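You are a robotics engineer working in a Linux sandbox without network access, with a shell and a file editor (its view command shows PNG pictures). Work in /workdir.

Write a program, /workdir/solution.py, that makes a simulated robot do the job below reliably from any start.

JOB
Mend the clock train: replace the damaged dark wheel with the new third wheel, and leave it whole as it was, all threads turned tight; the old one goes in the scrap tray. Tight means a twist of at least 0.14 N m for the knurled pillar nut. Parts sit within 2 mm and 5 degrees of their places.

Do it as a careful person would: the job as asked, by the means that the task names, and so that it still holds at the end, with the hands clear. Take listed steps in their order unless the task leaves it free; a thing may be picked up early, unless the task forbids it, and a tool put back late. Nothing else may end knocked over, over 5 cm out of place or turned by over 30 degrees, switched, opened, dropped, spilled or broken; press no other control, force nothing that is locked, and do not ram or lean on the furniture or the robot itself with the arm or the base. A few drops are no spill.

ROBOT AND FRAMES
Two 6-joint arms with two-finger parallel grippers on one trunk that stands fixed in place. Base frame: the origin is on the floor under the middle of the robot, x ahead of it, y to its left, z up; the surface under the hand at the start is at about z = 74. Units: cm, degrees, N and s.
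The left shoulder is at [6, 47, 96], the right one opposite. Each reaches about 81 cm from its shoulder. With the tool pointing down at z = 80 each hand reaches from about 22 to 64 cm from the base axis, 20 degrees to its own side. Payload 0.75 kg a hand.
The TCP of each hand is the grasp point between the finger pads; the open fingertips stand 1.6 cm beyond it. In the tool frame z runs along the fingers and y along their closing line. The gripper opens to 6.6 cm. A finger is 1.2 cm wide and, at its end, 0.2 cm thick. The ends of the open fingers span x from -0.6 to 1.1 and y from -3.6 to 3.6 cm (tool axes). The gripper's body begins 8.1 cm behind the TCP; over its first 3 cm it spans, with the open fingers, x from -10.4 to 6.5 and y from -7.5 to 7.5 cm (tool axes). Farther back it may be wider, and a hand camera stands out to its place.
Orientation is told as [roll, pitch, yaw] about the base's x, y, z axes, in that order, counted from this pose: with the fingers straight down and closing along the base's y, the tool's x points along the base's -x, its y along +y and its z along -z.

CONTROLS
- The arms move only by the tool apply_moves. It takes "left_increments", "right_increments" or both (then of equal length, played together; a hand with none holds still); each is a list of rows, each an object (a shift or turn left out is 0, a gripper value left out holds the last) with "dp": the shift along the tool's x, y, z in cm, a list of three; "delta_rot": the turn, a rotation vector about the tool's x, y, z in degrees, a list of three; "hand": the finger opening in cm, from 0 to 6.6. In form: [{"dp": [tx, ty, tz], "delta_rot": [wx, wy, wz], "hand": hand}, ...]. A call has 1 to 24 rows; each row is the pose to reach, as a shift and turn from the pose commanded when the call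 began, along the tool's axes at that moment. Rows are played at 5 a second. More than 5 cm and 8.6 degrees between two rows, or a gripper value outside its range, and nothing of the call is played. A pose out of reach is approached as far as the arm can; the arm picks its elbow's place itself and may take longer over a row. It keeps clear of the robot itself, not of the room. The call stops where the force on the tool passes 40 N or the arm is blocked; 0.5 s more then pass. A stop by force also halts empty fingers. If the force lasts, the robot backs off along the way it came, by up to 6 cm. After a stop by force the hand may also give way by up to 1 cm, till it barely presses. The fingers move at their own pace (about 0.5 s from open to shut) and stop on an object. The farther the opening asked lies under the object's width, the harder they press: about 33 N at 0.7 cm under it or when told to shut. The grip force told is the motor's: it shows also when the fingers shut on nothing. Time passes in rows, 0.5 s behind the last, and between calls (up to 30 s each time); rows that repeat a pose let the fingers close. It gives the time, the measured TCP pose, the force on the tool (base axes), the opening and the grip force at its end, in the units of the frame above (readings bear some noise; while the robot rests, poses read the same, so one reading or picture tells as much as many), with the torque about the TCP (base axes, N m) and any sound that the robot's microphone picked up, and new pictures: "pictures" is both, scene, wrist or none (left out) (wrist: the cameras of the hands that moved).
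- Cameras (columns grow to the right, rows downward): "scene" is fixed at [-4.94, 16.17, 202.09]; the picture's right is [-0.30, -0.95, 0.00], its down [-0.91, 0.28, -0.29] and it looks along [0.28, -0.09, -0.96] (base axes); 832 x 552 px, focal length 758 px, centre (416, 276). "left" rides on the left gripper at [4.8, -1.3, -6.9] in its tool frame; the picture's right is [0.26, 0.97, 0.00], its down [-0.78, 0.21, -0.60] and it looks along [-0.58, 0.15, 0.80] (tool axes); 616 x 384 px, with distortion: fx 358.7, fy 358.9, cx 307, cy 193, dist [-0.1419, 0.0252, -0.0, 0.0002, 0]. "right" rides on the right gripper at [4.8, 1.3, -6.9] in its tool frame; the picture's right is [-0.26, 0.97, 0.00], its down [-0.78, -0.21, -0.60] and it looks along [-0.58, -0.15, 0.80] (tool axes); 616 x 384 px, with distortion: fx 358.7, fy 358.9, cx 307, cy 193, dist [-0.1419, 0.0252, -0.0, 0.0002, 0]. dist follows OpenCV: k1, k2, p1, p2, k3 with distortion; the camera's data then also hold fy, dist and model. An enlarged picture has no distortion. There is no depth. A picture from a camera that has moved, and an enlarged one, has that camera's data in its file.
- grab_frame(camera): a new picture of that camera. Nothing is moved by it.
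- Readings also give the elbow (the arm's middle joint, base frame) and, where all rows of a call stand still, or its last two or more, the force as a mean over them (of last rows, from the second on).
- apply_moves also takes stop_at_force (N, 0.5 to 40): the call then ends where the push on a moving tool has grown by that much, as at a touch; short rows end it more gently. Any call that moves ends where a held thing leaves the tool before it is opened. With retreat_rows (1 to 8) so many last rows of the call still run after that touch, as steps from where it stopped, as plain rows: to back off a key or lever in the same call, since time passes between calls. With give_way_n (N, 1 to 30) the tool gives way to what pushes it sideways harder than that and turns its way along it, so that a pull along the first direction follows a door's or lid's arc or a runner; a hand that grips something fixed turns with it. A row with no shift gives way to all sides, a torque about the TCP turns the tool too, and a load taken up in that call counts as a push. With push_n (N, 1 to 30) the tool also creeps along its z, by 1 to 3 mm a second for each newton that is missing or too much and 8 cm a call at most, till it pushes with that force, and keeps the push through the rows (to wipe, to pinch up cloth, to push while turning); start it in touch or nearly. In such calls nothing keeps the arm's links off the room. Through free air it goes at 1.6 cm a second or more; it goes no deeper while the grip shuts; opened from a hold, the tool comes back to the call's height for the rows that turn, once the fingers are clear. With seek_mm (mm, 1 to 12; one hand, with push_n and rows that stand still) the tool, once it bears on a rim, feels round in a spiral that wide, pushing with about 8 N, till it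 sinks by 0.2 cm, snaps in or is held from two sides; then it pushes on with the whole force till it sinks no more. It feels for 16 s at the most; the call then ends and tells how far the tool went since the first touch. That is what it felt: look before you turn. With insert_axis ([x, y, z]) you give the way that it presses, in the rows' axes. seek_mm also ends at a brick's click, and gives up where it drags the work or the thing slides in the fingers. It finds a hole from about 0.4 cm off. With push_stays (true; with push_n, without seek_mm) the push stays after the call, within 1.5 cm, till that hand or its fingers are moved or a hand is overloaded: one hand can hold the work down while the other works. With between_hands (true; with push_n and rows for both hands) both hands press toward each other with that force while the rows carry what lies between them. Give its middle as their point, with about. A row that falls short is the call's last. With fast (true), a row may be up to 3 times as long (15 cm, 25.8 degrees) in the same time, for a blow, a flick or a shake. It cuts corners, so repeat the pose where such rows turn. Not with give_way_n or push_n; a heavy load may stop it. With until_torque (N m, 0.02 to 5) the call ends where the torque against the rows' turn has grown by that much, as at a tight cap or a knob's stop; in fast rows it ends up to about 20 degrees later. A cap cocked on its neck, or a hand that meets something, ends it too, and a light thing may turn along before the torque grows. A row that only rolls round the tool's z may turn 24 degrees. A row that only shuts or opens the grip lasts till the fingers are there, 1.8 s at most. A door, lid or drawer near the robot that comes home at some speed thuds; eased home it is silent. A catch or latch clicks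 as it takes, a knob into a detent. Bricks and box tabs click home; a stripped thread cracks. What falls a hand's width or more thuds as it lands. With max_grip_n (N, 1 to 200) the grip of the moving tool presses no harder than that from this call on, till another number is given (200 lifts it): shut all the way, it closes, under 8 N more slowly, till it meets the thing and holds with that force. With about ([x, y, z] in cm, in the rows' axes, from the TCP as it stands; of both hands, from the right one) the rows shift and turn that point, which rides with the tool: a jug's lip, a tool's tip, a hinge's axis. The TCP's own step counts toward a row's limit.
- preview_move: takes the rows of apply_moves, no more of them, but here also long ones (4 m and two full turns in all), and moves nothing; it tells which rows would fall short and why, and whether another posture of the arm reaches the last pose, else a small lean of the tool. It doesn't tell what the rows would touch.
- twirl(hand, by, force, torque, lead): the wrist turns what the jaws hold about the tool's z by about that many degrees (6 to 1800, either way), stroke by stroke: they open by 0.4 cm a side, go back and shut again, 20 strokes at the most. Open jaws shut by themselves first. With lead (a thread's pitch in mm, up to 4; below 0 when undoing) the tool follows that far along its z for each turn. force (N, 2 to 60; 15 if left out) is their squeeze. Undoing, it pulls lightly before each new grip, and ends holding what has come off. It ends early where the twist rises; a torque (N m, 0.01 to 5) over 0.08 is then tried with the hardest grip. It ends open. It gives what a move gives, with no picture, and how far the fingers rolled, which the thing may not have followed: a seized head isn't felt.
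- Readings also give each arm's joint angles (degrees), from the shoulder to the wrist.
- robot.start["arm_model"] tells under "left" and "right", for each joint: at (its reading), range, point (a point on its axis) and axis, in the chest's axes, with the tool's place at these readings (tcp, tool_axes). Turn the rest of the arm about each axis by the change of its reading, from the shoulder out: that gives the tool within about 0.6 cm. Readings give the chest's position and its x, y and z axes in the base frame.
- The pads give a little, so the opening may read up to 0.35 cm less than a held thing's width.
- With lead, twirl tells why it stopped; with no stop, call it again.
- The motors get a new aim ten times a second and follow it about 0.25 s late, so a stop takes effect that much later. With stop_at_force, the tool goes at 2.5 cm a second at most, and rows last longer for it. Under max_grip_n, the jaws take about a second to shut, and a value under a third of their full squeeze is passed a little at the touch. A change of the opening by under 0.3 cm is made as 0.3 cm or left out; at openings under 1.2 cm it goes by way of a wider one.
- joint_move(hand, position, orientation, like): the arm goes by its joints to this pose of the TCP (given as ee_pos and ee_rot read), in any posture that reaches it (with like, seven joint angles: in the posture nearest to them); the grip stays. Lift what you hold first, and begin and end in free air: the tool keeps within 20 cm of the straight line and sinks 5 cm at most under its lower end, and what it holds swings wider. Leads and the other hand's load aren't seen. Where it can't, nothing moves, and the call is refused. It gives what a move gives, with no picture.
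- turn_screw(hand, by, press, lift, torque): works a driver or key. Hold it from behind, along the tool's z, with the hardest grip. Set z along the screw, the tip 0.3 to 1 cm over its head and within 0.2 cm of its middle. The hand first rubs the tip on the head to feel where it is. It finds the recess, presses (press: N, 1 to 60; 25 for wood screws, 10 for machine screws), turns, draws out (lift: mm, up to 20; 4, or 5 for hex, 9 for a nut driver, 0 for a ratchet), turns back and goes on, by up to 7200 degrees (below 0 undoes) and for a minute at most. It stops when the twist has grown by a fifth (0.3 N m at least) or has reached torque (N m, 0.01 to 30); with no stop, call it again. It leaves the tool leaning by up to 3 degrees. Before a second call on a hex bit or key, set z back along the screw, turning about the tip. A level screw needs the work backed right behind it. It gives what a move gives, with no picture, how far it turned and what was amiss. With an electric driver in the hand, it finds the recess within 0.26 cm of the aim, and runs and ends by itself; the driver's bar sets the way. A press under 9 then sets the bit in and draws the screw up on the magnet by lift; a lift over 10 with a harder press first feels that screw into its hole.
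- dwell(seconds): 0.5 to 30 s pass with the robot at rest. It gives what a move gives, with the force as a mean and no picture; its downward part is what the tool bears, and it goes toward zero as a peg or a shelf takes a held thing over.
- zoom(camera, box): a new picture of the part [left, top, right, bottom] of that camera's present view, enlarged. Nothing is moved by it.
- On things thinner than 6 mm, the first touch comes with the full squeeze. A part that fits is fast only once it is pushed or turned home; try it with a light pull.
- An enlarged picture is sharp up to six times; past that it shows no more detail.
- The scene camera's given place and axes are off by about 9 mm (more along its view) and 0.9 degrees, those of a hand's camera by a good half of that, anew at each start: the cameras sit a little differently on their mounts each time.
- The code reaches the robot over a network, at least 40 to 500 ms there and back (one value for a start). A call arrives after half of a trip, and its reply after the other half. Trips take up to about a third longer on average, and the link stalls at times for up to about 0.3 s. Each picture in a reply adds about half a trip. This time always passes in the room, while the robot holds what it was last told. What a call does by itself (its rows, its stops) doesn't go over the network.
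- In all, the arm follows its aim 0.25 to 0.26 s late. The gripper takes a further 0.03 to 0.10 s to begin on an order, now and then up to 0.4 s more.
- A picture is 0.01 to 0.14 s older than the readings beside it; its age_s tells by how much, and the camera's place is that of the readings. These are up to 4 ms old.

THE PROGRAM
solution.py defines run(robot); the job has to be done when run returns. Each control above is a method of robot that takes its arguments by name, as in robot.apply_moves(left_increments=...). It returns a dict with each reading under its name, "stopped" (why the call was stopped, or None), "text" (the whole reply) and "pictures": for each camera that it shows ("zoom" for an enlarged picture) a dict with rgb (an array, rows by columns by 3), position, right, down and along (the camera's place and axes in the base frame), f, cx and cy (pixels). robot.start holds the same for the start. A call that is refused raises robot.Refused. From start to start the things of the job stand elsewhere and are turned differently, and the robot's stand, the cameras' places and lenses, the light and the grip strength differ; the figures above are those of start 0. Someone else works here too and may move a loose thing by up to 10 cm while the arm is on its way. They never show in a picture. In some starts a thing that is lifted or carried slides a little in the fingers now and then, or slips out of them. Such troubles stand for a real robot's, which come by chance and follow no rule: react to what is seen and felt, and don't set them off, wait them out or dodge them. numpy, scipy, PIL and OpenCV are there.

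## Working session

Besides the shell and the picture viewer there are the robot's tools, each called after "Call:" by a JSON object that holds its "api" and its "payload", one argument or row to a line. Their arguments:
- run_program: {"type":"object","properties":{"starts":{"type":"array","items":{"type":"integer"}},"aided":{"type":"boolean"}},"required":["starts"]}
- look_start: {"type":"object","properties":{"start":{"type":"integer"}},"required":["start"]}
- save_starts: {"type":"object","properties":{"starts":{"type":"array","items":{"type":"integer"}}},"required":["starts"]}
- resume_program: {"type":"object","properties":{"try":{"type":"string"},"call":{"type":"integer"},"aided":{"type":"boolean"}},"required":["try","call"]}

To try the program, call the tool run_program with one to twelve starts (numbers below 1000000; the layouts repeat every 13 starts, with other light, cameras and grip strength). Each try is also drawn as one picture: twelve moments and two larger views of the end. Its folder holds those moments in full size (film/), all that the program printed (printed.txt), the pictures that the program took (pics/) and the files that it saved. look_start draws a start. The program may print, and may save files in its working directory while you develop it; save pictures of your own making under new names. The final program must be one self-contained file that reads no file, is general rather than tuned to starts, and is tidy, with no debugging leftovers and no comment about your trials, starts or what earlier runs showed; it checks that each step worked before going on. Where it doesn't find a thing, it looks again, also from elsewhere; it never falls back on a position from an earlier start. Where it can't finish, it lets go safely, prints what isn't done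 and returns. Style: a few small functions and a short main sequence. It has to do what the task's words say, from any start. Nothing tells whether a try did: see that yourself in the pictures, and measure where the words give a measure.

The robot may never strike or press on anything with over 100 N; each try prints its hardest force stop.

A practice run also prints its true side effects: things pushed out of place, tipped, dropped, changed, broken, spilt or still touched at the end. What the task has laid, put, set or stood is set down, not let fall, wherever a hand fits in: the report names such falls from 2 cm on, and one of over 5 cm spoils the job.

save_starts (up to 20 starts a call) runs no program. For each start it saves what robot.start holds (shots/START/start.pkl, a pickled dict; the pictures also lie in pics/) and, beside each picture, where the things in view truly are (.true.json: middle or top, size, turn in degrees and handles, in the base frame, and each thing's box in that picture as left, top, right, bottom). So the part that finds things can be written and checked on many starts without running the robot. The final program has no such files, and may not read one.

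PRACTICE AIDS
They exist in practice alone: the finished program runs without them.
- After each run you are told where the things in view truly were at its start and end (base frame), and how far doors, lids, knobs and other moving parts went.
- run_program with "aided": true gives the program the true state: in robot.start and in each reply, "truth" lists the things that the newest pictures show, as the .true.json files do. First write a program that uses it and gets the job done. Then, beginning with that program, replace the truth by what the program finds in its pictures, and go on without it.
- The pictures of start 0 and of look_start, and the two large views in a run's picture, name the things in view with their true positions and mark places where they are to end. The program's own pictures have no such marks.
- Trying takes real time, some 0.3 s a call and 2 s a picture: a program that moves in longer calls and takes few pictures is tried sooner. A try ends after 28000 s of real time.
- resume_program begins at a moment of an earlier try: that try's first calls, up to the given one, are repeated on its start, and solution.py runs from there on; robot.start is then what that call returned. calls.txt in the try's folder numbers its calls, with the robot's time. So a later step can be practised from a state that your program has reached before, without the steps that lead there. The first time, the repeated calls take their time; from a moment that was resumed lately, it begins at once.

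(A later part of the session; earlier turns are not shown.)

Call:
{"api": "run_program", "payload": {
  "starts": [224,225,226,227,228,229,230,231,232,233,234,235]
}}

```text
start 224: the program ran to its end; ended at 1037 s after 489 calls; force stops 0; side effects: none; picture: runs/069_start224/film.png
truly, at the start (base frame, cm): spring barrel middle [54.2, -7.3, 78.9], turned -135.0 degrees; centre wheel middle [51.6, -9.9, 78.9], turned -135.0 degrees; third wheel middle [49.4, 7.2, 75.7], turned -51.0 degrees; escape wheel middle [47.3, -14.2, 78.9], turned -135.0 degrees; train bridge middle [51.3, -10.3, 81.8], turned -135.0 degrees; knurled pillar nut middle [57.4, -4.1, 82.7], turned -135.0 degrees; knurled pillar nut middle [45.1, -16.4, 82.7], turned -135.0 degrees; damaged dark wheel middle [49.3, -12.2, 78.9], turned -135.0 degrees; scrap top [34.6, -22.6, 74.4], turned -135.0 degrees; scrap tray middle [34.6, -22.6, 75.2], turned -135.0 degrees; wheel block middle [62.9, 4.9, 75.0], turned -135.0 degrees; leaflet middle [69.8, -27.8, 87.3], turned -116.0 degrees
truly, at the end (base frame, cm): spring barrel middle [54.2, -7.3, 78.9], turned -135.0 degrees; centre wheel middle [51.6, -9.9, 78.9], turned -135.0 degrees; third wheel middle [49.3, -12.2, 78.9], turned -31.0 degrees; escape wheel middle [47.3, -14.2, 78.9], turned 152.0 degrees; train bridge middle [51.2, -10.3, 81.8], turned -135.0 degrees; knurled pillar nut middle [57.4, -4.1, 82.7], turned -45.0 degrees; knurled pillar nut middle [45.1, -16.4, 82.7], turned -66.0 degrees; damaged dark wheel middle [34.7, -22.5, 76.1], turned -90.0 degrees; scrap top [34.6, -22.6, 74.4], turned -135.0 degrees; leaflet middle [69.8, -27.8, 87.3], turned -116.0 degrees; scrap tray middle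 [34.6, -22.6, 75.2], turned -135.0 degrees

start 225: the program ran to its end; ended at 824 s after 438 calls; force stops 0; side effects: none; picture: runs/069_start225/film.png
truly, at the start (base frame, cm): spring barrel middle [38.5, 8.2, 78.9], turned -90.0 degrees; centre wheel middle [38.5, 4.5, 78.9], turned -90.0 degrees; third wheel middle [28.4, 9.8, 75.7], turned 100.0 degrees; escape wheel middle [38.5, -1.6, 78.9], turned -90.0 degrees; train bridge middle [38.5, 4.0, 81.8], turned -90.0 degrees; knurled pillar nut middle [38.5, 12.7, 82.7], turned -90.0 degrees; knurled pillar nut middle [38.5, -4.7, 82.7], turned -90.0 degrees; damaged dark wheel middle [38.5, 1.2, 78.9], turned -90.0 degrees; scrap top [42.8, -13.3, 74.4], turned -91.0 degrees; wheel block middle [36.0, 23.0, 75.0], turned -90.0 degrees; scrap tray middle [42.8, -13.3, 75.2], turned -91.0 degrees; sweep hand middle [25.5, 43.5, 76.1], turned -90.0 degrees; leaflet middle [66.9, 10.4, 87.3], turned -98.0 degrees; long clock hand middle [25.9, 49.0, 76.0], turned -90.0 degrees
truly, at the end (base frame, cm): spring barrel middle [38.5, 8.2, 78.9], turned -90.0 degrees; centre wheel middle [38.5, 4.5, 78.9], turned -90.0 degrees; third wheel middle [38.5, 1.2, 78.9], turned 27.0 degrees; escape wheel middle [38.5, -1.6, 78.9], turned -43.0 degrees; train bridge middle [38.5, 4.0, 81.8], turned -90.0 degrees; knurled pillar nut middle [38.5, 12.7, 82.7], turned -45.0 degrees; knurled pillar nut middle [38.5, -4.7, 82.7], turned -58.0 degrees; damaged dark wheel middle [42.7, -13.5, 76.1], turned -150.0 degrees; scrap top [42.8, -13.3, 74.4], turned -91.0 degrees; glazed clock bezel middle [42.0, 54.5, 74.7], turned -90.0 degrees; long clock hand middle [25.9, 49.0, 76.0],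 turned -90.0 degrees; hour stud middle [27.9, 59.8, 76.1], turned -90.0 degrees; sweep hand middle [25.5, 43.5, 76.1], turned -90.0 degrees; short clock hand middle [25.0, 54.5, 76.0], turned -90.0 degrees; hands board middle [25.7, 53.0, 75.0], turned -90.0 degrees; hour stud middle [23.5, 59.8, 76.1], turned -90.0 degrees

start 226: the program ran to its end; ended at 3809 s after 2429 calls; force stops 0; side effects: none; picture: runs/069_start226/film.png
truly, at the start (base frame, cm): spring barrel middle [38.5, -1.8, 78.9], turned -90.0 degrees; centre wheel middle [38.5, -5.5, 78.9], turned -90.0 degrees; third wheel middle [33.7, 23.4, 75.7], turned 78.0 degrees; escape wheel middle [38.5, -11.6, 78.9], turned -90.0 degrees; train bridge middle [38.5, -6.0, 81.8], turned -90.0 degrees; knurled pillar nut middle [38.5, 2.7, 82.7], turned -90.0 degrees; knurled pillar nut middle [38.5, -14.7, 82.7], turned -90.0 degrees; damaged dark wheel middle [38.5, -8.8, 78.9], turned -90.0 degrees; scrap top [35.5, -26.5, 74.4], turned -90.0 degrees; wheel block middle [36.0, 13.0, 75.0], turned -90.0 degrees; scrap tray middle [35.5, -26.5, 75.2], turned -90.0 degrees; sweep hand middle [25.5, 33.5, 76.1], turned -90.0 degrees; long clock hand middle [25.9, 39.0, 76.0], turned -90.0 degrees; leaflet middle [65.5, -8.2, 87.3], turned -99.0 degrees
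truly, at the end (base frame, cm): spring barrel middle [38.5, -1.8, 78.9], turned -90.0 degrees; centre wheel middle [38.5, -5.5, 78.9], turned -88.0 degrees; third wheel middle [38.5, -8.8, 78.9], turned 59.0 degrees; escape wheel middle [38.5, -11.6, 78.9], turned 72.0 degrees; train bridge middle [38.5, -6.0, 81.8], turned -90.0 degrees; knurled pillar nut middle [38.5, 2.7, 82.7], turned -22.0 degrees; knurled pillar nut middle [38.5, -14.7, 82.7], turned -53.0 degrees; damaged dark wheel middle [34.6, -23.3, 76.1], turned 146.0 degrees; scrap top [35.5, -26.5, 74.4], turned -90.0 degrees; glazed clock bezel middle [42.0, 44.5, 74.7], turned -90.0 degrees; hour stud middle [27.9, 49.8, 76.1], turned -90.0 degrees; leaflet middle [66.4, 63.5, 87.3], turned -90.0 degrees; wooden clock case middle [42.9, 63.5, 75.1], turned -90.0 degrees; short clock hand middle [25.0, 44.5, 76.0], turned -90.0 degrees; hour stud middle [23.5, 49.8, 76.1], turned -90.0 degrees; long clock hand middle [25.9, 39.0, 76.0], turned -90.0 degrees
Trying again: the new wheel slipped out of the fingers.
Trying again: the new wheel lies out of reach.
Trying again: the new wheel lies out of reach.

start 227: the program ran to its end; ended at 782 s after 404 calls; force stops 0; side effects: none; picture: runs/069_start227/film.png
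truly, at the start (base frame, cm): spring barrel middle [38.5, 8.2, 78.9], turned -90.0 degrees; centre wheel middle [38.5, 4.5, 78.9], turned -90.0 degrees; third wheel middle [47.5, 6.8, 75.7], turned -34.0 degrees; escape wheel middle [38.5, -1.6, 78.9], turned -90.0 degrees; train bridge middle [38.5, 4.0, 81.8], turned -90.0 degrees; knurled pillar nut middle [38.5, 12.7, 82.7], turned -90.0 degrees; knurled pillar nut middle [38.5, -4.7, 82.7], turned -90.0 degrees; damaged dark wheel middle [38.5, 1.3, 78.9], turned -90.0 degrees; scrap top [35.5, -16.5, 74.4], turned -90.0 degrees; scrap tray middle [35.5, -16.5, 75.2], turned -90.0 degrees; wheel block middle [36.0, 23.0, 75.0], turned -90.0 degrees; leaflet middle [67.4, 8.0, 87.3], turned -86.0 degrees; sweep hand middle [25.5, 43.5, 76.1], turned -90.0 degrees
truly, at the end (base frame, cm): spring barrel middle [38.5, 8.2, 78.9], turned -90.0 degrees; centre wheel middle [38.5, 4.5, 78.9], turned -90.0 degrees; third wheel middle [38.5, 1.3, 78.9], turned 27.0 degrees; escape wheel middle [38.5, -1.6, 78.9], turned -105.0 degrees; train bridge middle [38.5, 4.0, 81.8], turned -90.0 degrees; knurled pillar nut middle [38.5, 12.7, 82.7], turned -30.0 degrees; knurled pillar nut middle [38.5, -4.7, 82.7], turned -29.0 degrees; damaged dark wheel middle [35.4, -16.3, 76.1], turned -131.0 degrees; scrap top [35.5, -16.5, 74.4], turned -90.0 degrees; glazed clock bezel middle [42.0, 54.5, 74.7], turned -90.0 degrees; long clock hand middle [25.8, 49.0, 76.0], turned -90.0 degrees; sweep hand middle [25.5, 43.5, 76.1], turned -90.0 degrees; hour stud middle [27.9, 59.8, 76.1], turned -90.0 degrees; short clock hand middle [24.9, 54.5, 76.0], turned -90.0 degrees; hands board middle [25.7, 53.0, 75.0], turned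 -90.0 degrees; hour stud middle [23.5, 59.8, 76.1], turned -90.0 degrees

start 228: the program ran to its end; ended at 910 s after 452 calls; force stops 0; side effects: none; picture: runs/069_start228/film.png
truly, at the start (base frame, cm): spring barrel middle [50.7, -10.8, 78.9], turned -135.0 degrees; centre wheel middle [48.1, -13.5, 78.9], turned -135.0 degrees; third wheel middle [42.4, -2.3, 75.7], turned -130.0 degrees; escape wheel middle [43.8, -17.7, 78.9], turned -135.0 degrees; train bridge middle [47.7, -13.8, 81.8], turned -135.0 degrees; knurled pillar nut middle [53.9, -7.6, 82.7], turned -135.0 degrees; knurled pillar nut middle [41.6, -19.9, 82.7], turned -135.0 degrees; damaged dark wheel middle [45.8, -15.7, 78.9], turned -135.0 degrees; scrap top [36.9, -27.3, 74.4], turned 47.0 degrees; scrap tray middle [36.9, -27.3, 75.2], turned 47.0 degrees; wheel block middle [59.4, 1.4, 75.0], turned -135.0 degrees; leaflet middle [73.3, -25.6, 87.3], turned -136.0 degrees; sweep hand middle [66.5, 23.3, 76.1], turned -135.0 degrees
truly, at the end (base frame, cm): spring barrel middle [50.7, -10.8, 78.9], turned -135.0 degrees; centre wheel middle [48.1, -13.5, 78.9], turned -135.0 degrees; third wheel middle [45.8, -15.7, 78.9], turned 25.0 degrees; escape wheel middle [43.8, -17.7, 78.9], turned -154.0 degrees; train bridge middle [47.8, -13.8, 81.8], turned -135.0 degrees; knurled pillar nut middle [53.9, -7.6, 82.7], turned -79.0 degrees; knurled pillar nut middle [41.6, -19.9, 82.7], turned -80.0 degrees; damaged dark wheel middle [34.1, -27.6, 76.2], turned 175.0 degrees; scrap top [36.9, -27.3, 74.4], turned 47.0 degrees; scrap tray middle [36.9, -27.3, 75.2], turned 47.0 degrees; leaflet middle [73.3, -25.6, 87.3], turned -136.0 degrees
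Trying again: the first pillar nut slipped out of the fingers.

start 229: the program ran to its end; ended at 1218 s after 526 calls; force stops 0; side effects: none; picture: runs/069_start229/film.png
truly, at the start (base frame, cm): spring barrel middle [50.7, -10.8, 78.9], turned -135.0 degrees; centre wheel middle [48.1, -13.5, 78.9], turned -135.0 degrees; third wheel middle [32.9, -16.9, 75.7], turned -64.0 degrees; escape wheel middle [43.8, -17.7, 78.9], turned -135.0 degrees; train bridge middle [47.7, -13.8, 81.8], turned -135.0 degrees; knurled pillar nut middle [53.9, -7.6, 82.7], turned -135.0 degrees; knurled pillar nut middle [41.6, -19.9, 82.7], turned -135.0 degrees; damaged dark wheel middle [45.8, -15.7, 78.9], turned -135.0 degrees; scrap top [31.1, -26.2, 74.4], turned -135.0 degrees; scrap tray middle [31.1, -26.2, 75.2], turned -135.0 degrees; leaflet middle [59.1, -30.3, 87.3], turned -133.0 degrees; wheel block middle [59.4, 1.4, 75.0], turned -135.0 degrees
truly, at the end (base frame, cm): spring barrel middle [50.7, -10.8, 78.9], turned -135.0 degrees; centre wheel middle [48.1, -13.5, 78.9], turned -135.0 degrees; third wheel middle [45.8, -15.7, 78.9], turned 138.0 degrees; escape wheel middle [43.8, -17.8, 78.9], turned 153.0 degrees; train bridge middle [47.8, -13.8, 81.8], turned -135.0 degrees; knurled pillar nut middle [53.9, -7.6, 82.7], turned 108.0 degrees; knurled pillar nut middle [41.6, -19.9, 82.7], turned -76.0 degrees; damaged dark wheel middle [31.0, -26.3, 76.2], turned -90.0 degrees; scrap top [31.1, -26.2, 74.4], turned -135.0 degrees; leaflet middle [59.1, -30.3, 87.3], turned -133.0 degrees; scrap tray middle [31.1, -26.2, 75.2], turned -135.0 degrees
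Trying again: the first pillar nut slipped out of the fingers.

start 230: the program ran to its end; ended at 895 s after 454 calls; force stops 0; side effects: none; picture: runs/069_start230/film.png
truly, at the start (base frame, cm): spring barrel middle [50.7, -10.8, 78.9], turned -135.0 degrees; centre wheel middle [48.1, -13.5, 78.9], turned -135.0 degrees; third wheel middle [38.3, -9.0, 75.7], turned -97.0 degrees; escape wheel middle [43.8, -17.8, 78.9], turned -135.0 degrees; train bridge middle [47.7, -13.8, 81.8], turned -135.0 degrees; knurled pillar nut middle [53.9, -7.6, 82.7], turned -135.0 degrees; knurled pillar nut middle [41.6, -19.9, 82.7], turned -135.0 degrees; damaged dark wheel middle [45.8, -15.8, 78.9], turned -135.0 degrees; scrap top [36.3, -27.9, 74.4], turned 133.0 degrees; scrap tray middle [36.3, -27.9, 75.2], turned 133.0 degrees; wheel block middle [59.4, 1.4, 75.0], turned -135.0 degrees; leaflet middle [73.2, -24.6, 87.3], turned -150.0 degrees; sweep hand middle [66.5, 23.3, 76.1], turned -135.0 degrees
truly, at the end (base frame, cm): spring barrel middle [50.7, -10.8, 78.9], turned -135.0 degrees; centre wheel middle [48.1, -13.5, 78.9], turned -135.0 degrees; third wheel middle [45.8, -15.8, 78.9], turned 2.0 degrees; escape wheel middle [43.8, -17.7, 78.9], turned 176.0 degrees; train bridge middle [47.7, -13.8, 81.8], turned -135.0 degrees; knurled pillar nut middle [53.9, -7.6, 82.7], turned 177.0 degrees; knurled pillar nut middle [41.6, -19.9, 82.7], turned -105.0 degrees; damaged dark wheel middle [33.6, -28.8, 76.2], turned -170.0 degrees; scrap top [36.3, -27.9, 74.4], turned 133.0 degrees; scrap tray middle [36.3, -27.9, 75.2], turned 133.0 degrees
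Trying again: the train bridge slipped out of the fingers.

start 231: the program ran to its end; ended at 978 s after 518 calls; force stops 0; side effects: none; picture: runs/069_start231/film.png
truly, at the start (base frame, cm): spring barrel middle [54.2, -7.3, 78.9], turned -135.0 degrees; centre wheel middle [51.6, -9.9, 78.9], turned -135.0 degrees; third wheel middle [51.5, 0.7, 75.8], turned 143.0 degrees; escape wheel middle [47.3, -14.2, 78.9], turned -135.0 degrees; train bridge middle [51.3, -10.3, 81.8], turned -135.0 degrees; knurled pillar nut middle [57.4, -4.1, 82.7], turned -135.0 degrees; knurled pillar nut middle [45.1, -16.4, 82.7], turned -135.0 degrees; damaged dark wheel middle [49.3, -12.2, 78.9], turned -135.0 degrees; scrap top [34.6, -22.6, 74.4], turned -135.0 degrees; scrap tray middle [34.6, -22.6, 75.2], turned -135.0 degrees; wheel block middle [62.9, 4.9, 75.0], turned -135.0 degrees
truly, at the end (base frame, cm): spring barrel middle [54.2, -7.3, 78.9], turned -135.0 degrees; centre wheel middle [51.6, -9.9, 78.9], turned -135.0 degrees; third wheel middle [49.3, -12.2, 78.9], turned 91.0 degrees; escape wheel middle [47.3, -14.2, 78.9], turned 165.0 degrees; train bridge middle [51.3, -10.3, 81.8], turned -135.0 degrees; knurled pillar nut middle [57.4, -4.1, 82.7], turned -69.0 degrees; knurled pillar nut middle [45.1, -16.4, 82.7], turned -79.0 degrees; damaged dark wheel middle [34.9, -22.6, 76.1], turned -93.0 degrees; scrap top [34.6, -22.6, 74.4], turned -135.0 degrees; scrap tray middle [34.6, -22.6, 75.2], turned -135.0 degrees

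start 232: the program ran to its end; ended at 740 s after 405 calls; force stops 0; side effects: none; picture: runs/069_start232/film.png
truly, at the start (base frame, cm): spring barrel middle [38.5, 8.2, 78.9], turned -90.0 degrees; centre wheel middle [38.5, 4.5, 78.9], turned -90.0 degrees; third wheel middle [43.9, 7.3, 76.9], turned 176.0 degrees; escape wheel middle [38.5, -1.6, 78.9], turned -90.0 degrees; train bridge middle [38.5, 4.0, 81.8], turned -90.0 degrees; knurled pillar nut middle [38.5, 12.7, 82.7], turned -90.0 degrees; knurled pillar nut middle [38.5, -4.7, 82.7], turned -90.0 degrees; damaged dark wheel middle [38.5, 1.2, 78.9], turned -90.0 degrees; scrap top [35.5, -16.5, 74.4], turned -90.0 degrees; wheel block middle [36.0, 23.0, 75.0], turned -90.0 degrees; leaflet middle [62.0, 15.7, 87.3], turned -85.0 degrees; sweep hand middle [25.5, 43.5, 76.1], turned -90.0 degrees; scrap tray middle [35.5, -16.5, 75.2], turned -90.0 degrees; glazed clock bezel middle [42.0, 54.5, 74.7], turned -90.0 degrees; hands board middle [25.7, 53.0, 75.0], turned -90.0 degrees
truly, at the end (base frame, cm): spring barrel middle [38.5, 8.2, 78.9], turned -89.0 degrees; centre wheel middle [38.5, 4.5, 78.9], turned -90.0 degrees; third wheel middle [38.5, 1.2, 78.9], turned -45.0 degrees; escape wheel middle [38.5, -1.6, 78.9], turned 165.0 degrees; train bridge middle [38.5, 4.0, 81.8], turned -90.0 degrees; knurled pillar nut middle [38.5, 12.7, 82.7], turned -8.0 degrees; knurled pillar nut middle [38.5, -4.7, 82.7], turned -83.0 degrees; damaged dark wheel middle [35.3, -16.4, 76.1], turned -132.0 degrees; scrap top [35.5, -16.5, 74.4], turned -90.0 degrees; glazed clock bezel middle [42.0, 54.5, 74.7], turned -90.0 degrees; sweep hand middle [25.5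, 43.5, 76.1], turned -90.0 degrees; hands board middle [25.7, 53.0, 75.0], turned -90.0 degrees; wheel block middle [36.0, 23.0, 75.0], turned -90.0 degrees

start 233: the program ran to its end; ended at 1214 s after 594 calls; force stops 0; side effects: none; picture: runs/069_start233/film.png
truly, at the start (base frame, cm): spring barrel middle [38.5, 8.2, 78.9], turned -90.0 degrees; centre wheel middle [38.5, 4.5, 78.9], turned -90.0 degrees; third wheel middle [48.9, 17.0, 75.7], turned 48.0 degrees; escape wheel middle [38.5, -1.6, 78.9], turned -90.0 degrees; train bridge middle [38.5, 4.0, 81.8], turned -90.0 degrees; knurled pillar nut middle [38.5, 12.7, 82.7], turned -90.0 degrees; knurled pillar nut middle [38.5, -4.7, 82.7], turned -90.0 degrees; damaged dark wheel middle [38.5, 1.2, 78.9], turned -90.0 degrees; scrap top [35.5, -16.5, 74.4], turned -90.0 degrees; wheel block middle [36.0, 23.0, 75.0], turned -90.0 degrees; leaflet middle [65.9, 5.2, 87.3], turned -97.0 degrees; scrap tray middle [35.5, -16.5, 75.2], turned -90.0 degrees; sweep hand middle [25.5, 43.5, 76.1], turned -90.0 degrees; long clock hand middle [25.9, 49.0, 76.0], turned -90.0 degrees; glazed clock bezel middle [42.0, 54.5, 74.7], turned -90.0 degrees; hands board middle [25.7, 53.0, 75.0], turned -90.0 degrees
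truly, at the end (base frame, cm): spring barrel middle [38.5, 8.2, 78.9], turned -90.0 degrees; centre wheel middle [38.5, 4.5, 78.9], turned -90.0 degrees; third wheel middle [38.5, 1.2, 78.9], turned 110.0 degrees; escape wheel middle [38.5, -1.6, 78.9], turned -59.0 degrees; train bridge middle [38.5, 4.0, 81.8], turned -90.0 degrees; knurled pillar nut middle [38.5, 12.7, 82.7], turned -43.0 degrees; knurled pillar nut middle [38.5, -4.7, 82.7], turned -32.0 degrees; damaged dark wheel middle [35.6, -16.5, 76.1], turned -132.0 degrees; scrap top [35.5, -16.5, 74.4], turned -90.0 degrees; glazed clock bezel middle [42.0, 54.5, 74.7], turned -90.0 degrees; long clock hand middle [25.9, 49.0, 76.0], turned -90.0 degrees; sweep hand middle [25.5, 43.5, 76.1], turned -90.0 degrees; short clock hand middle [25.0, 54.5, 76.0], turned -90.0 degrees; hands board middle [25.7, 53.0, 75.0], turned -90.0 degrees; wheel block middle [36.0, 23.0, 75.0], turned -90.0 degrees
Trying again: a place is out of the left arm's reach.
Trying again: a place is out of the left arm's reach.
Trying again: a place is out of the left arm's reach.
Trying again: a place is out of the left arm's reach.
Trying again: a place is out of the left arm's reach.

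start 234: the program ran to its end; ended at 844 s after 460 calls; force stops 0; side effects: none; picture: runs/069_start234/film.png
truly, at the start (base frame, cm): spring barrel middle [38.5, 8.2, 78.9], turned -90.0 degrees; centre wheel middle [38.5, 4.5, 78.9], turned -90.0 degrees; third wheel middle [30.8, 16.9, 75.7], turned 88.0 degrees; escape wheel middle [38.5, -1.6, 78.9], turned -90.0 degrees; train bridge middle [38.5, 4.0, 81.8], turned -90.0 degrees; knurled pillar nut middle [38.5, 12.7, 82.7], turned -90.0 degrees; knurled pillar nut middle [38.5, -4.7, 82.7], turned -90.0 degrees; damaged dark wheel middle [38.5, 1.2, 78.9], turned -90.0 degrees; scrap top [35.5, -16.5, 74.4], turned -90.0 degrees; wheel block middle [36.0, 23.0, 75.0], turned -90.0 degrees; scrap tray middle [35.5, -16.5, 75.2], turned -90.0 degrees; leaflet middle [60.8, 6.8, 87.3], turned -101.0 degrees; sweep hand middle [25.5, 43.5, 76.1], turned -90.0 degrees
truly, at the end (base frame, cm): spring barrel middle [38.5, 8.2, 78.9], turned -90.0 degrees; centre wheel middle [38.5, 4.5, 78.9], turned -90.0 degrees; third wheel middle [38.5, 1.2, 78.9], turned -31.0 degrees; escape wheel middle [38.5, -1.6, 78.9], turned -116.0 degrees; train bridge middle [38.5, 4.0, 81.8], turned -90.0 degrees; knurled pillar nut middle [38.5, 12.7, 82.7], turned -18.0 degrees; knurled pillar nut middle [38.5, -4.7, 82.7], turned -30.0 degrees; damaged dark wheel middle [35.7, -16.3, 76.1], turned -146.0 degrees; scrap top [35.5, -16.5, 74.4], turned -90.0 degrees; glazed clock bezel middle [42.0, 54.5, 74.7], turned -90.0 degrees; long clock hand middle [25.9, 49.0, 76.0], turned -90.0 degrees; sweep hand middle [25.5, 43.5, 76.1], turned -90.0 degrees; hour stud middle [27.9, 59.8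, 76.1], turned -90.0 degrees; short clock hand middle [25.0, 54.5, 76.0], turned -90.0 degrees; hands board middle [25.7, 53.0, 75.0], turned -90.0 degrees; hour stud middle [23.5, 59.8, 76.1], turned -90.0 degrees

start 235: the program ran to its end; ended at 837 s after 360 calls; force stops 0; side effects: none; picture: runs/069_start235/film.png
truly, at the start (base frame, cm): spring barrel middle [38.5, 8.2, 78.9], turned -90.0 degrees; centre wheel middle [38.5, 4.5, 78.9], turned -90.0 degrees; third wheel middle [46.3, -2.5, 75.8], turned 167.0 degrees; escape wheel middle [38.5, -1.6, 78.9], turned -90.0 degrees; train bridge middle [38.5, 4.0, 81.8], turned -90.0 degrees; knurled pillar nut middle [38.5, 12.7, 82.7], turned -90.0 degrees; knurled pillar nut middle [38.5, -4.7, 82.7], turned -90.0 degrees; damaged dark wheel middle [38.5, 1.2, 78.9], turned -90.0 degrees; scrap top [35.5, -16.5, 74.4], turned -90.0 degrees; wheel block middle [36.0, 23.0, 75.0], turned -90.0 degrees; scrap tray middle [35.5, -16.5, 75.2], turned -90.0 degrees; sweep hand middle [25.5, 43.5, 76.1], turned -90.0 degrees; leaflet middle [68.1, 7.6, 87.3], turned -86.0 degrees; long clock hand middle [25.9, 49.0, 76.0], turned -90.0 degrees
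truly, at the end (base frame, cm): spring barrel middle [38.5, 8.2, 78.9], turned -90.0 degrees; centre wheel middle [38.5, 4.5, 78.9], turned -90.0 degrees; third wheel middle [38.5, 1.2, 78.9], turned -85.0 degrees; escape wheel middle [38.5, -1.6, 78.9], turned -73.0 degrees; train bridge middle [38.5, 4.0, 81.8], turned -90.0 degrees; knurled pillar nut middle [38.5, 12.7, 82.7], turned -46.0 degrees; knurled pillar nut middle [38.5, -4.7, 82.7], turned -40.0 degrees; damaged dark wheel middle [35.4, -16.3, 76.1], turned -132.0 degrees; scrap top [35.5, -16.5, 74.4], turned -90.0 degrees; glazed clock bezel middle [42.0, 54.5, 74.7], turned -90.0 degrees; long clock hand middle [25.9, 49.0, 76.0], turned -90.0 degrees; hour stud middle [27.9, 59.8, 76.1], turned -90.0 degrees; sweep hand middle [25.5, 43.5, 76.1], turned -90.0 degrees; short clock hand middle [25.0, 54.5, 76.0], turned -90.0 degrees; hands board middle [25.7, 53.0, 75.0], turned -90.0 degrees; hour stud middle [23.5, 59.8, 76.1], turned -90.0 degrees
```

```bash
cd /workdir && cmp solution.py keep/final_069.py && echo same && wc -l solution.py && ls -d runs/069_* && ls runs/069_start226 runs/069_start226/film | head -50
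```

```text
same
2233 solution.py
runs/069_start224
runs/069_start225
runs/069_start226
runs/069_start227
runs/069_start228
runs/069_start229
runs/069_start230
runs/069_start231
runs/069_start232
runs/069_start233
runs/069_start234
runs/069_start235
runs/069_start226:
calls.txt
film
film.png
pics
printed.txt
solution.py

runs/069_start226/film:
00_0s.png
01_465s.png
02_1349s.png
03_1767s.png
04_2217s.png
05_2641s.png
06_2769s.png
07_3096s.png
08_3106s.png
09_3279s.png
10_3450s.png
11_3809s.png
```

```bash
cd /workdir && for d in runs/069_start*; do echo "== $d"; head -c 1500 $d/printed.txt; done
```

```text
== runs/069_start224
== runs/069_start225
== runs/069_start226
Trying again: the new wheel slipped out of the fingers.
Trying again: the new wheel lies out of reach.
Trying again: the new wheel lies out of reach.
== runs/069_start227
== runs/069_start228
Trying again: the first pillar nut slipped out of the fingers.
== runs/069_start229
Trying again: the first pillar nut slipped out of the fingers.
== runs/069_start230
Trying again: the train bridge slipped out of the fingers.
== runs/069_start231
== runs/069_start232
== runs/069_start233
Trying again: a place is out of the left arm's reach.
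Trying again: a place is out of the left arm's reach.
Trying again: a place is out of the left arm's reach.
Trying again: a place is out of the left arm's reach.
Trying again: a place is out of the left arm's reach.
== runs/069_start234
== runs/069_start235
```

View /workdir/runs/069_start226/film.png

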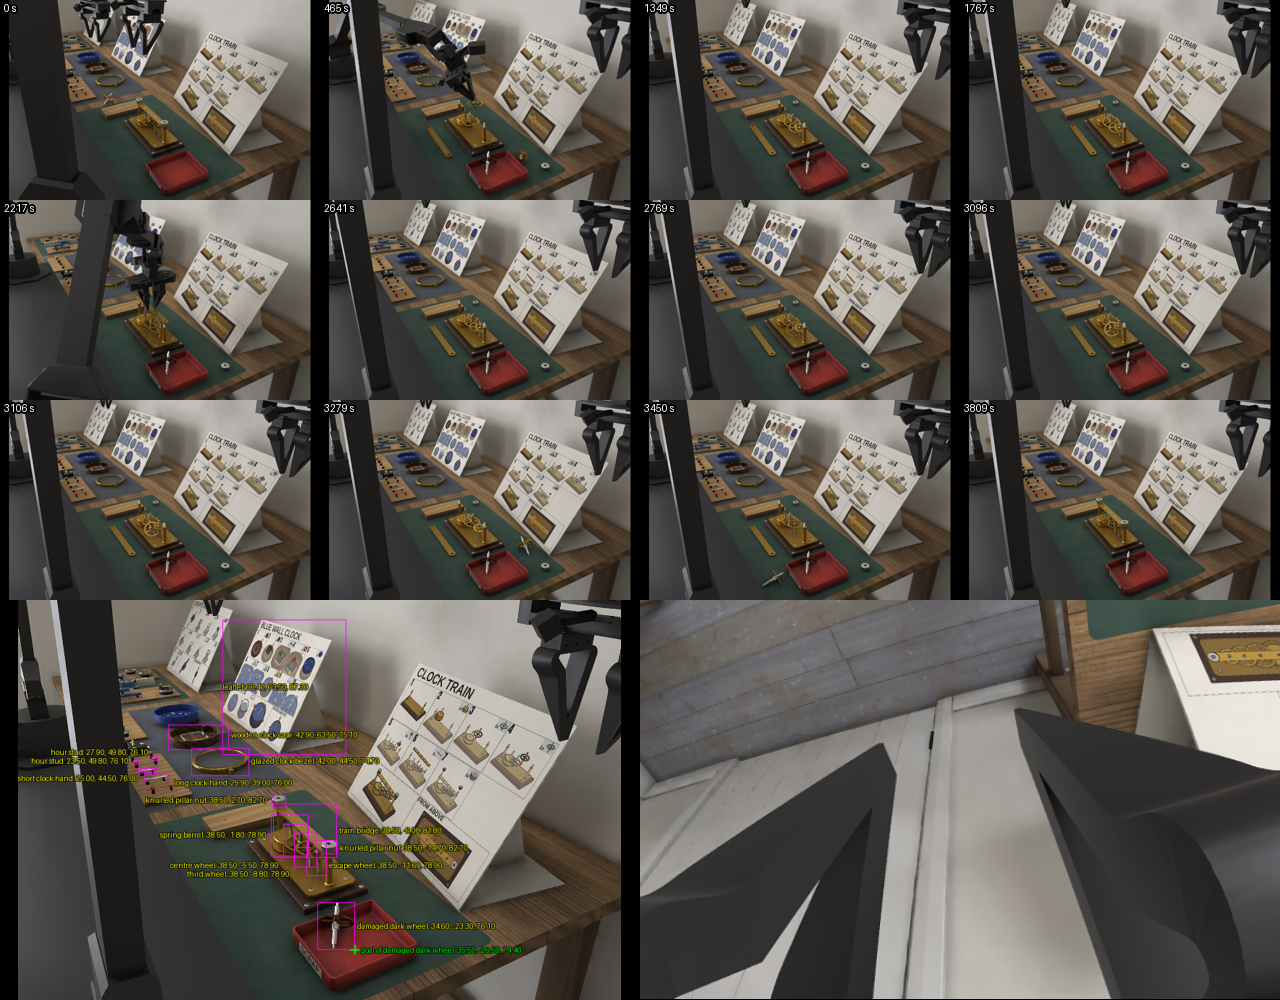

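View /workdir/runs/069_start233/film.png

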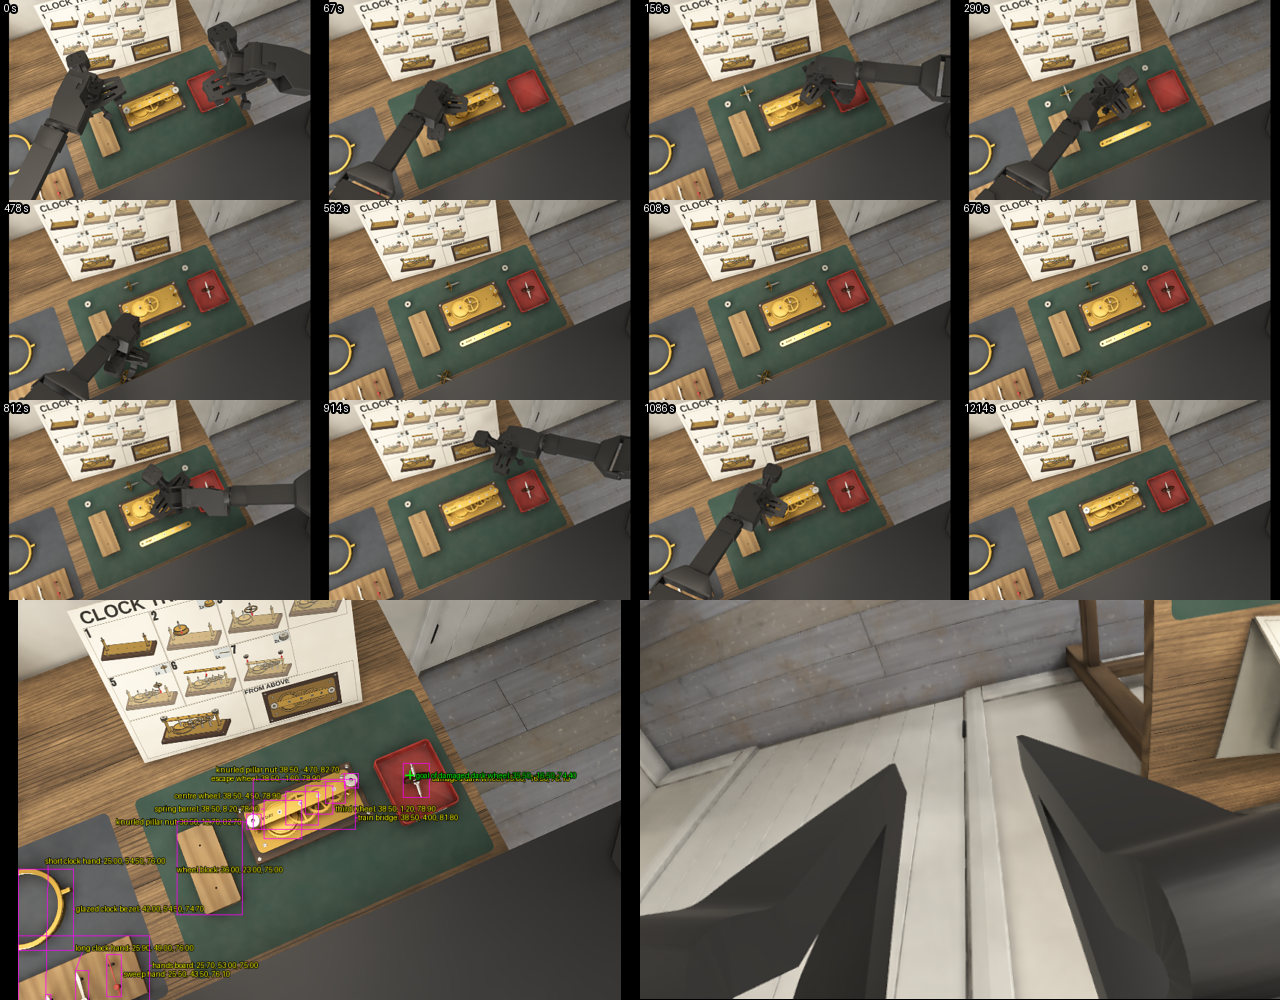

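```bash
cd /workdir && head -c 600 runs/069_start233/calls.txt; echo; wc -l runs/069_start233/calls.txt; ls runs/069_start233/pics | wc -l; ls runs/069_start233/pics | head -8; grep -n -i -E "thud|sound|left the|fell|slip" runs/069_start2*/calls.txt | cut -c1-220 | head -30
```

```text
1 2.0 s joint_move
2 3.7 s joint_move
3 3.9 s grab_frame
4 4.3 s grab_frame
5 6.7 s zoom
6 7.8 s grab_frame
7 8.3 s zoom
8 8.8 s grab_frame
9 12.7 s apply_moves
10 12.9 s grab_frame
11 17.6 s apply_moves
12 22.1 s apply_moves
13 22.3 s grab_frame
14 27.6 s apply_moves
15 27.8 s grab_frame
16 31.2 s zoom
17 37.4 s apply_moves
18 37.6 s grab_frame
19 39.0 s apply_moves
20 40.5 s apply_moves
21 41.8 s apply_moves
22 43.9 s apply_moves
23 45.8 s apply_moves
24 49.9 s apply_moves
25 54.0 s apply_moves
26 58.1 s apply_moves
27 59.0 s apply_moves
28 63.1 s apply_moves
29 67.2 s apply_moves
30 68.1 s 
594 runs/069_start233/calls.txt
320
000_left.json
000_left.png
000_right.json
000_right.png
000_scene.json
000_scene.png
003_scene.json
003_scene.png
```

```bash
cd /workdir && grep -n -E "^def |^class " solution.py | cut -c1-110 | sed -n 1,260p
```

```text
21:class Failed(Exception):
25:class Lost(Failed):
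31:def frame(rotation=np.eye(3), position=(0, 0, 0)):
37:def turn(vector):
41:def turn_of(rotation):
45:def inverse(pose):
49:def carry(pose, points):
55:def unit(vector):
59:def heading(degrees):
63:def bearing(vector):
67:def wrap(degrees):
71:def angle(a, b):
75:def shifted(pose, shift):
79:def nudged(pose, change):
84:def swung(pose, point, vector):
89:def difference(goal, pose):
94:def spun(degrees, position=(0, 0, 0)):
98:def tool_pose(position, yaw, lean, point=(0, 0, 0)):
104:def yaw_of(pose):
108:def ramp(value, low, high):
114:class View:
196:def sample(image, pixels):
204:def likeness(rgb, material):
235:class Shape:
253:def paint(mask, pixels, margin, value):
260:class Outline:
301:def find_edges(view, outline, pixels, reach):
324:class Fit:
363:def best_slide(view, shape, pixels, reach, step):
377:def as_seen(shape_from, pose, eye):
382:def slide_along_table(view, shape_from, pose, reach):
392:def refine(view, shape_from, pose, pivot, spread, reaches=(8, 5, 3, 3)):
402:def between_pads(view, shape_from, pose, tool, tilts):
416:def candidates(view, shape_from, guesses, reach):
422:def locate(view, shape_from, guesses, reach, spread):
445:def circle(radius, z, x=0., y=0., sides=24):
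450:def cylinder(radius, low, high, x=0., y=0., sides=24):
454:def slab(half_x, half_y, rounding, low, high):
459:def lattice(low, high, spacing=1.3):
471:def finger_points(gap):
482:def fingers_shape(gap):
495:def jewels_shape(*_):
499:def bridge_shape():
503:def nut_shape(eye, up):
515:def wheel_shape(name, material, eye):
530:def movement_shape(fitted):
556:class Chain:
613:class Hand:
908:class Thing:
930:class Movement(Thing):
940:class Tray(Thing):
956:class Part(Thing):
1009:class Nut(Part):
1064:class Bridge(Part):
1092:class Wheel(Part):
1172:class Bench:
1219:class Relief:
1266:class Workshop:
1500:def effort(hand, poses):
1508:def sweep(relief, hand, nut, lean):
1521:def seat_poses(relief, hand, part, hold):
1530:def fitting_holds(shop, part):
1548:def all_holds(shop, part):
1553:def grasps(relief, part, pose, holds, spins):
1564:def lying_poses(shop, relief, part, in_tray):
1586:def resting_pose(shop, hand, part, grasp, holds, spare):
1610:def first_move(shop, part, holds, next_holds):
1622:def drag_move(shop, part):
1640:def tipping_arc(bridge, grasp):
1649:def turning_move(shop, bridge, holds):
1661:def last_move(shop, hand, holds):
1675:def find_near(shop, hand, part, hover):
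1689:def approach(shop, hand, part, grasp):
1706:def close_on(hand, part, grasp):
1725:def take(shop, hand, part, grasp):
1740:def sink(hand, goal, heights, push=3.):
1751:def let_go(shop, hand, part, pose, *gaps):
1760:def place_is_free(shop, view, part, pose):
1768:def lay(shop, hand, holds):
1783:def slide(hand, touch, way):
1791:def hoist(hand, wheel, touch, way):
1804:def drag(shop, part, hand, touch, way):
1823:def make_room(shop, part):
1837:def straighten(shop, wheel):
1846:def bring(shop, part, next_holds):
1862:def turn_over(shop, bridge):
1884:def fetch(shop, part):
1905:def line_up(shop, hand, seat, across):
1915:def peck(shop, hand, seat):
1921:def find_holes(shop, hand, seat):
1939:def find_stud(shop, hand, seat):
1949:def insert(shop, hand):
1965:def put_in(shop, hand, part):
1972:def fit(shop, part):
1984:class Wrench:
2088:def unscrew(shop, hand, nut):
2102:def screw_on(shop, hand, nut):
2123:def list_parts(shop):
2136:def take_out(shop, part):
2140:def scrap(shop, part):
2147:def steps_left(parts):
2158:def free_hand(shop):
2169:def find_again(shop, part):
2180:def attempt(shop, step, part):
2193:def check_train(shop):
2210:def mend(shop):
2221:def run(robot):
```

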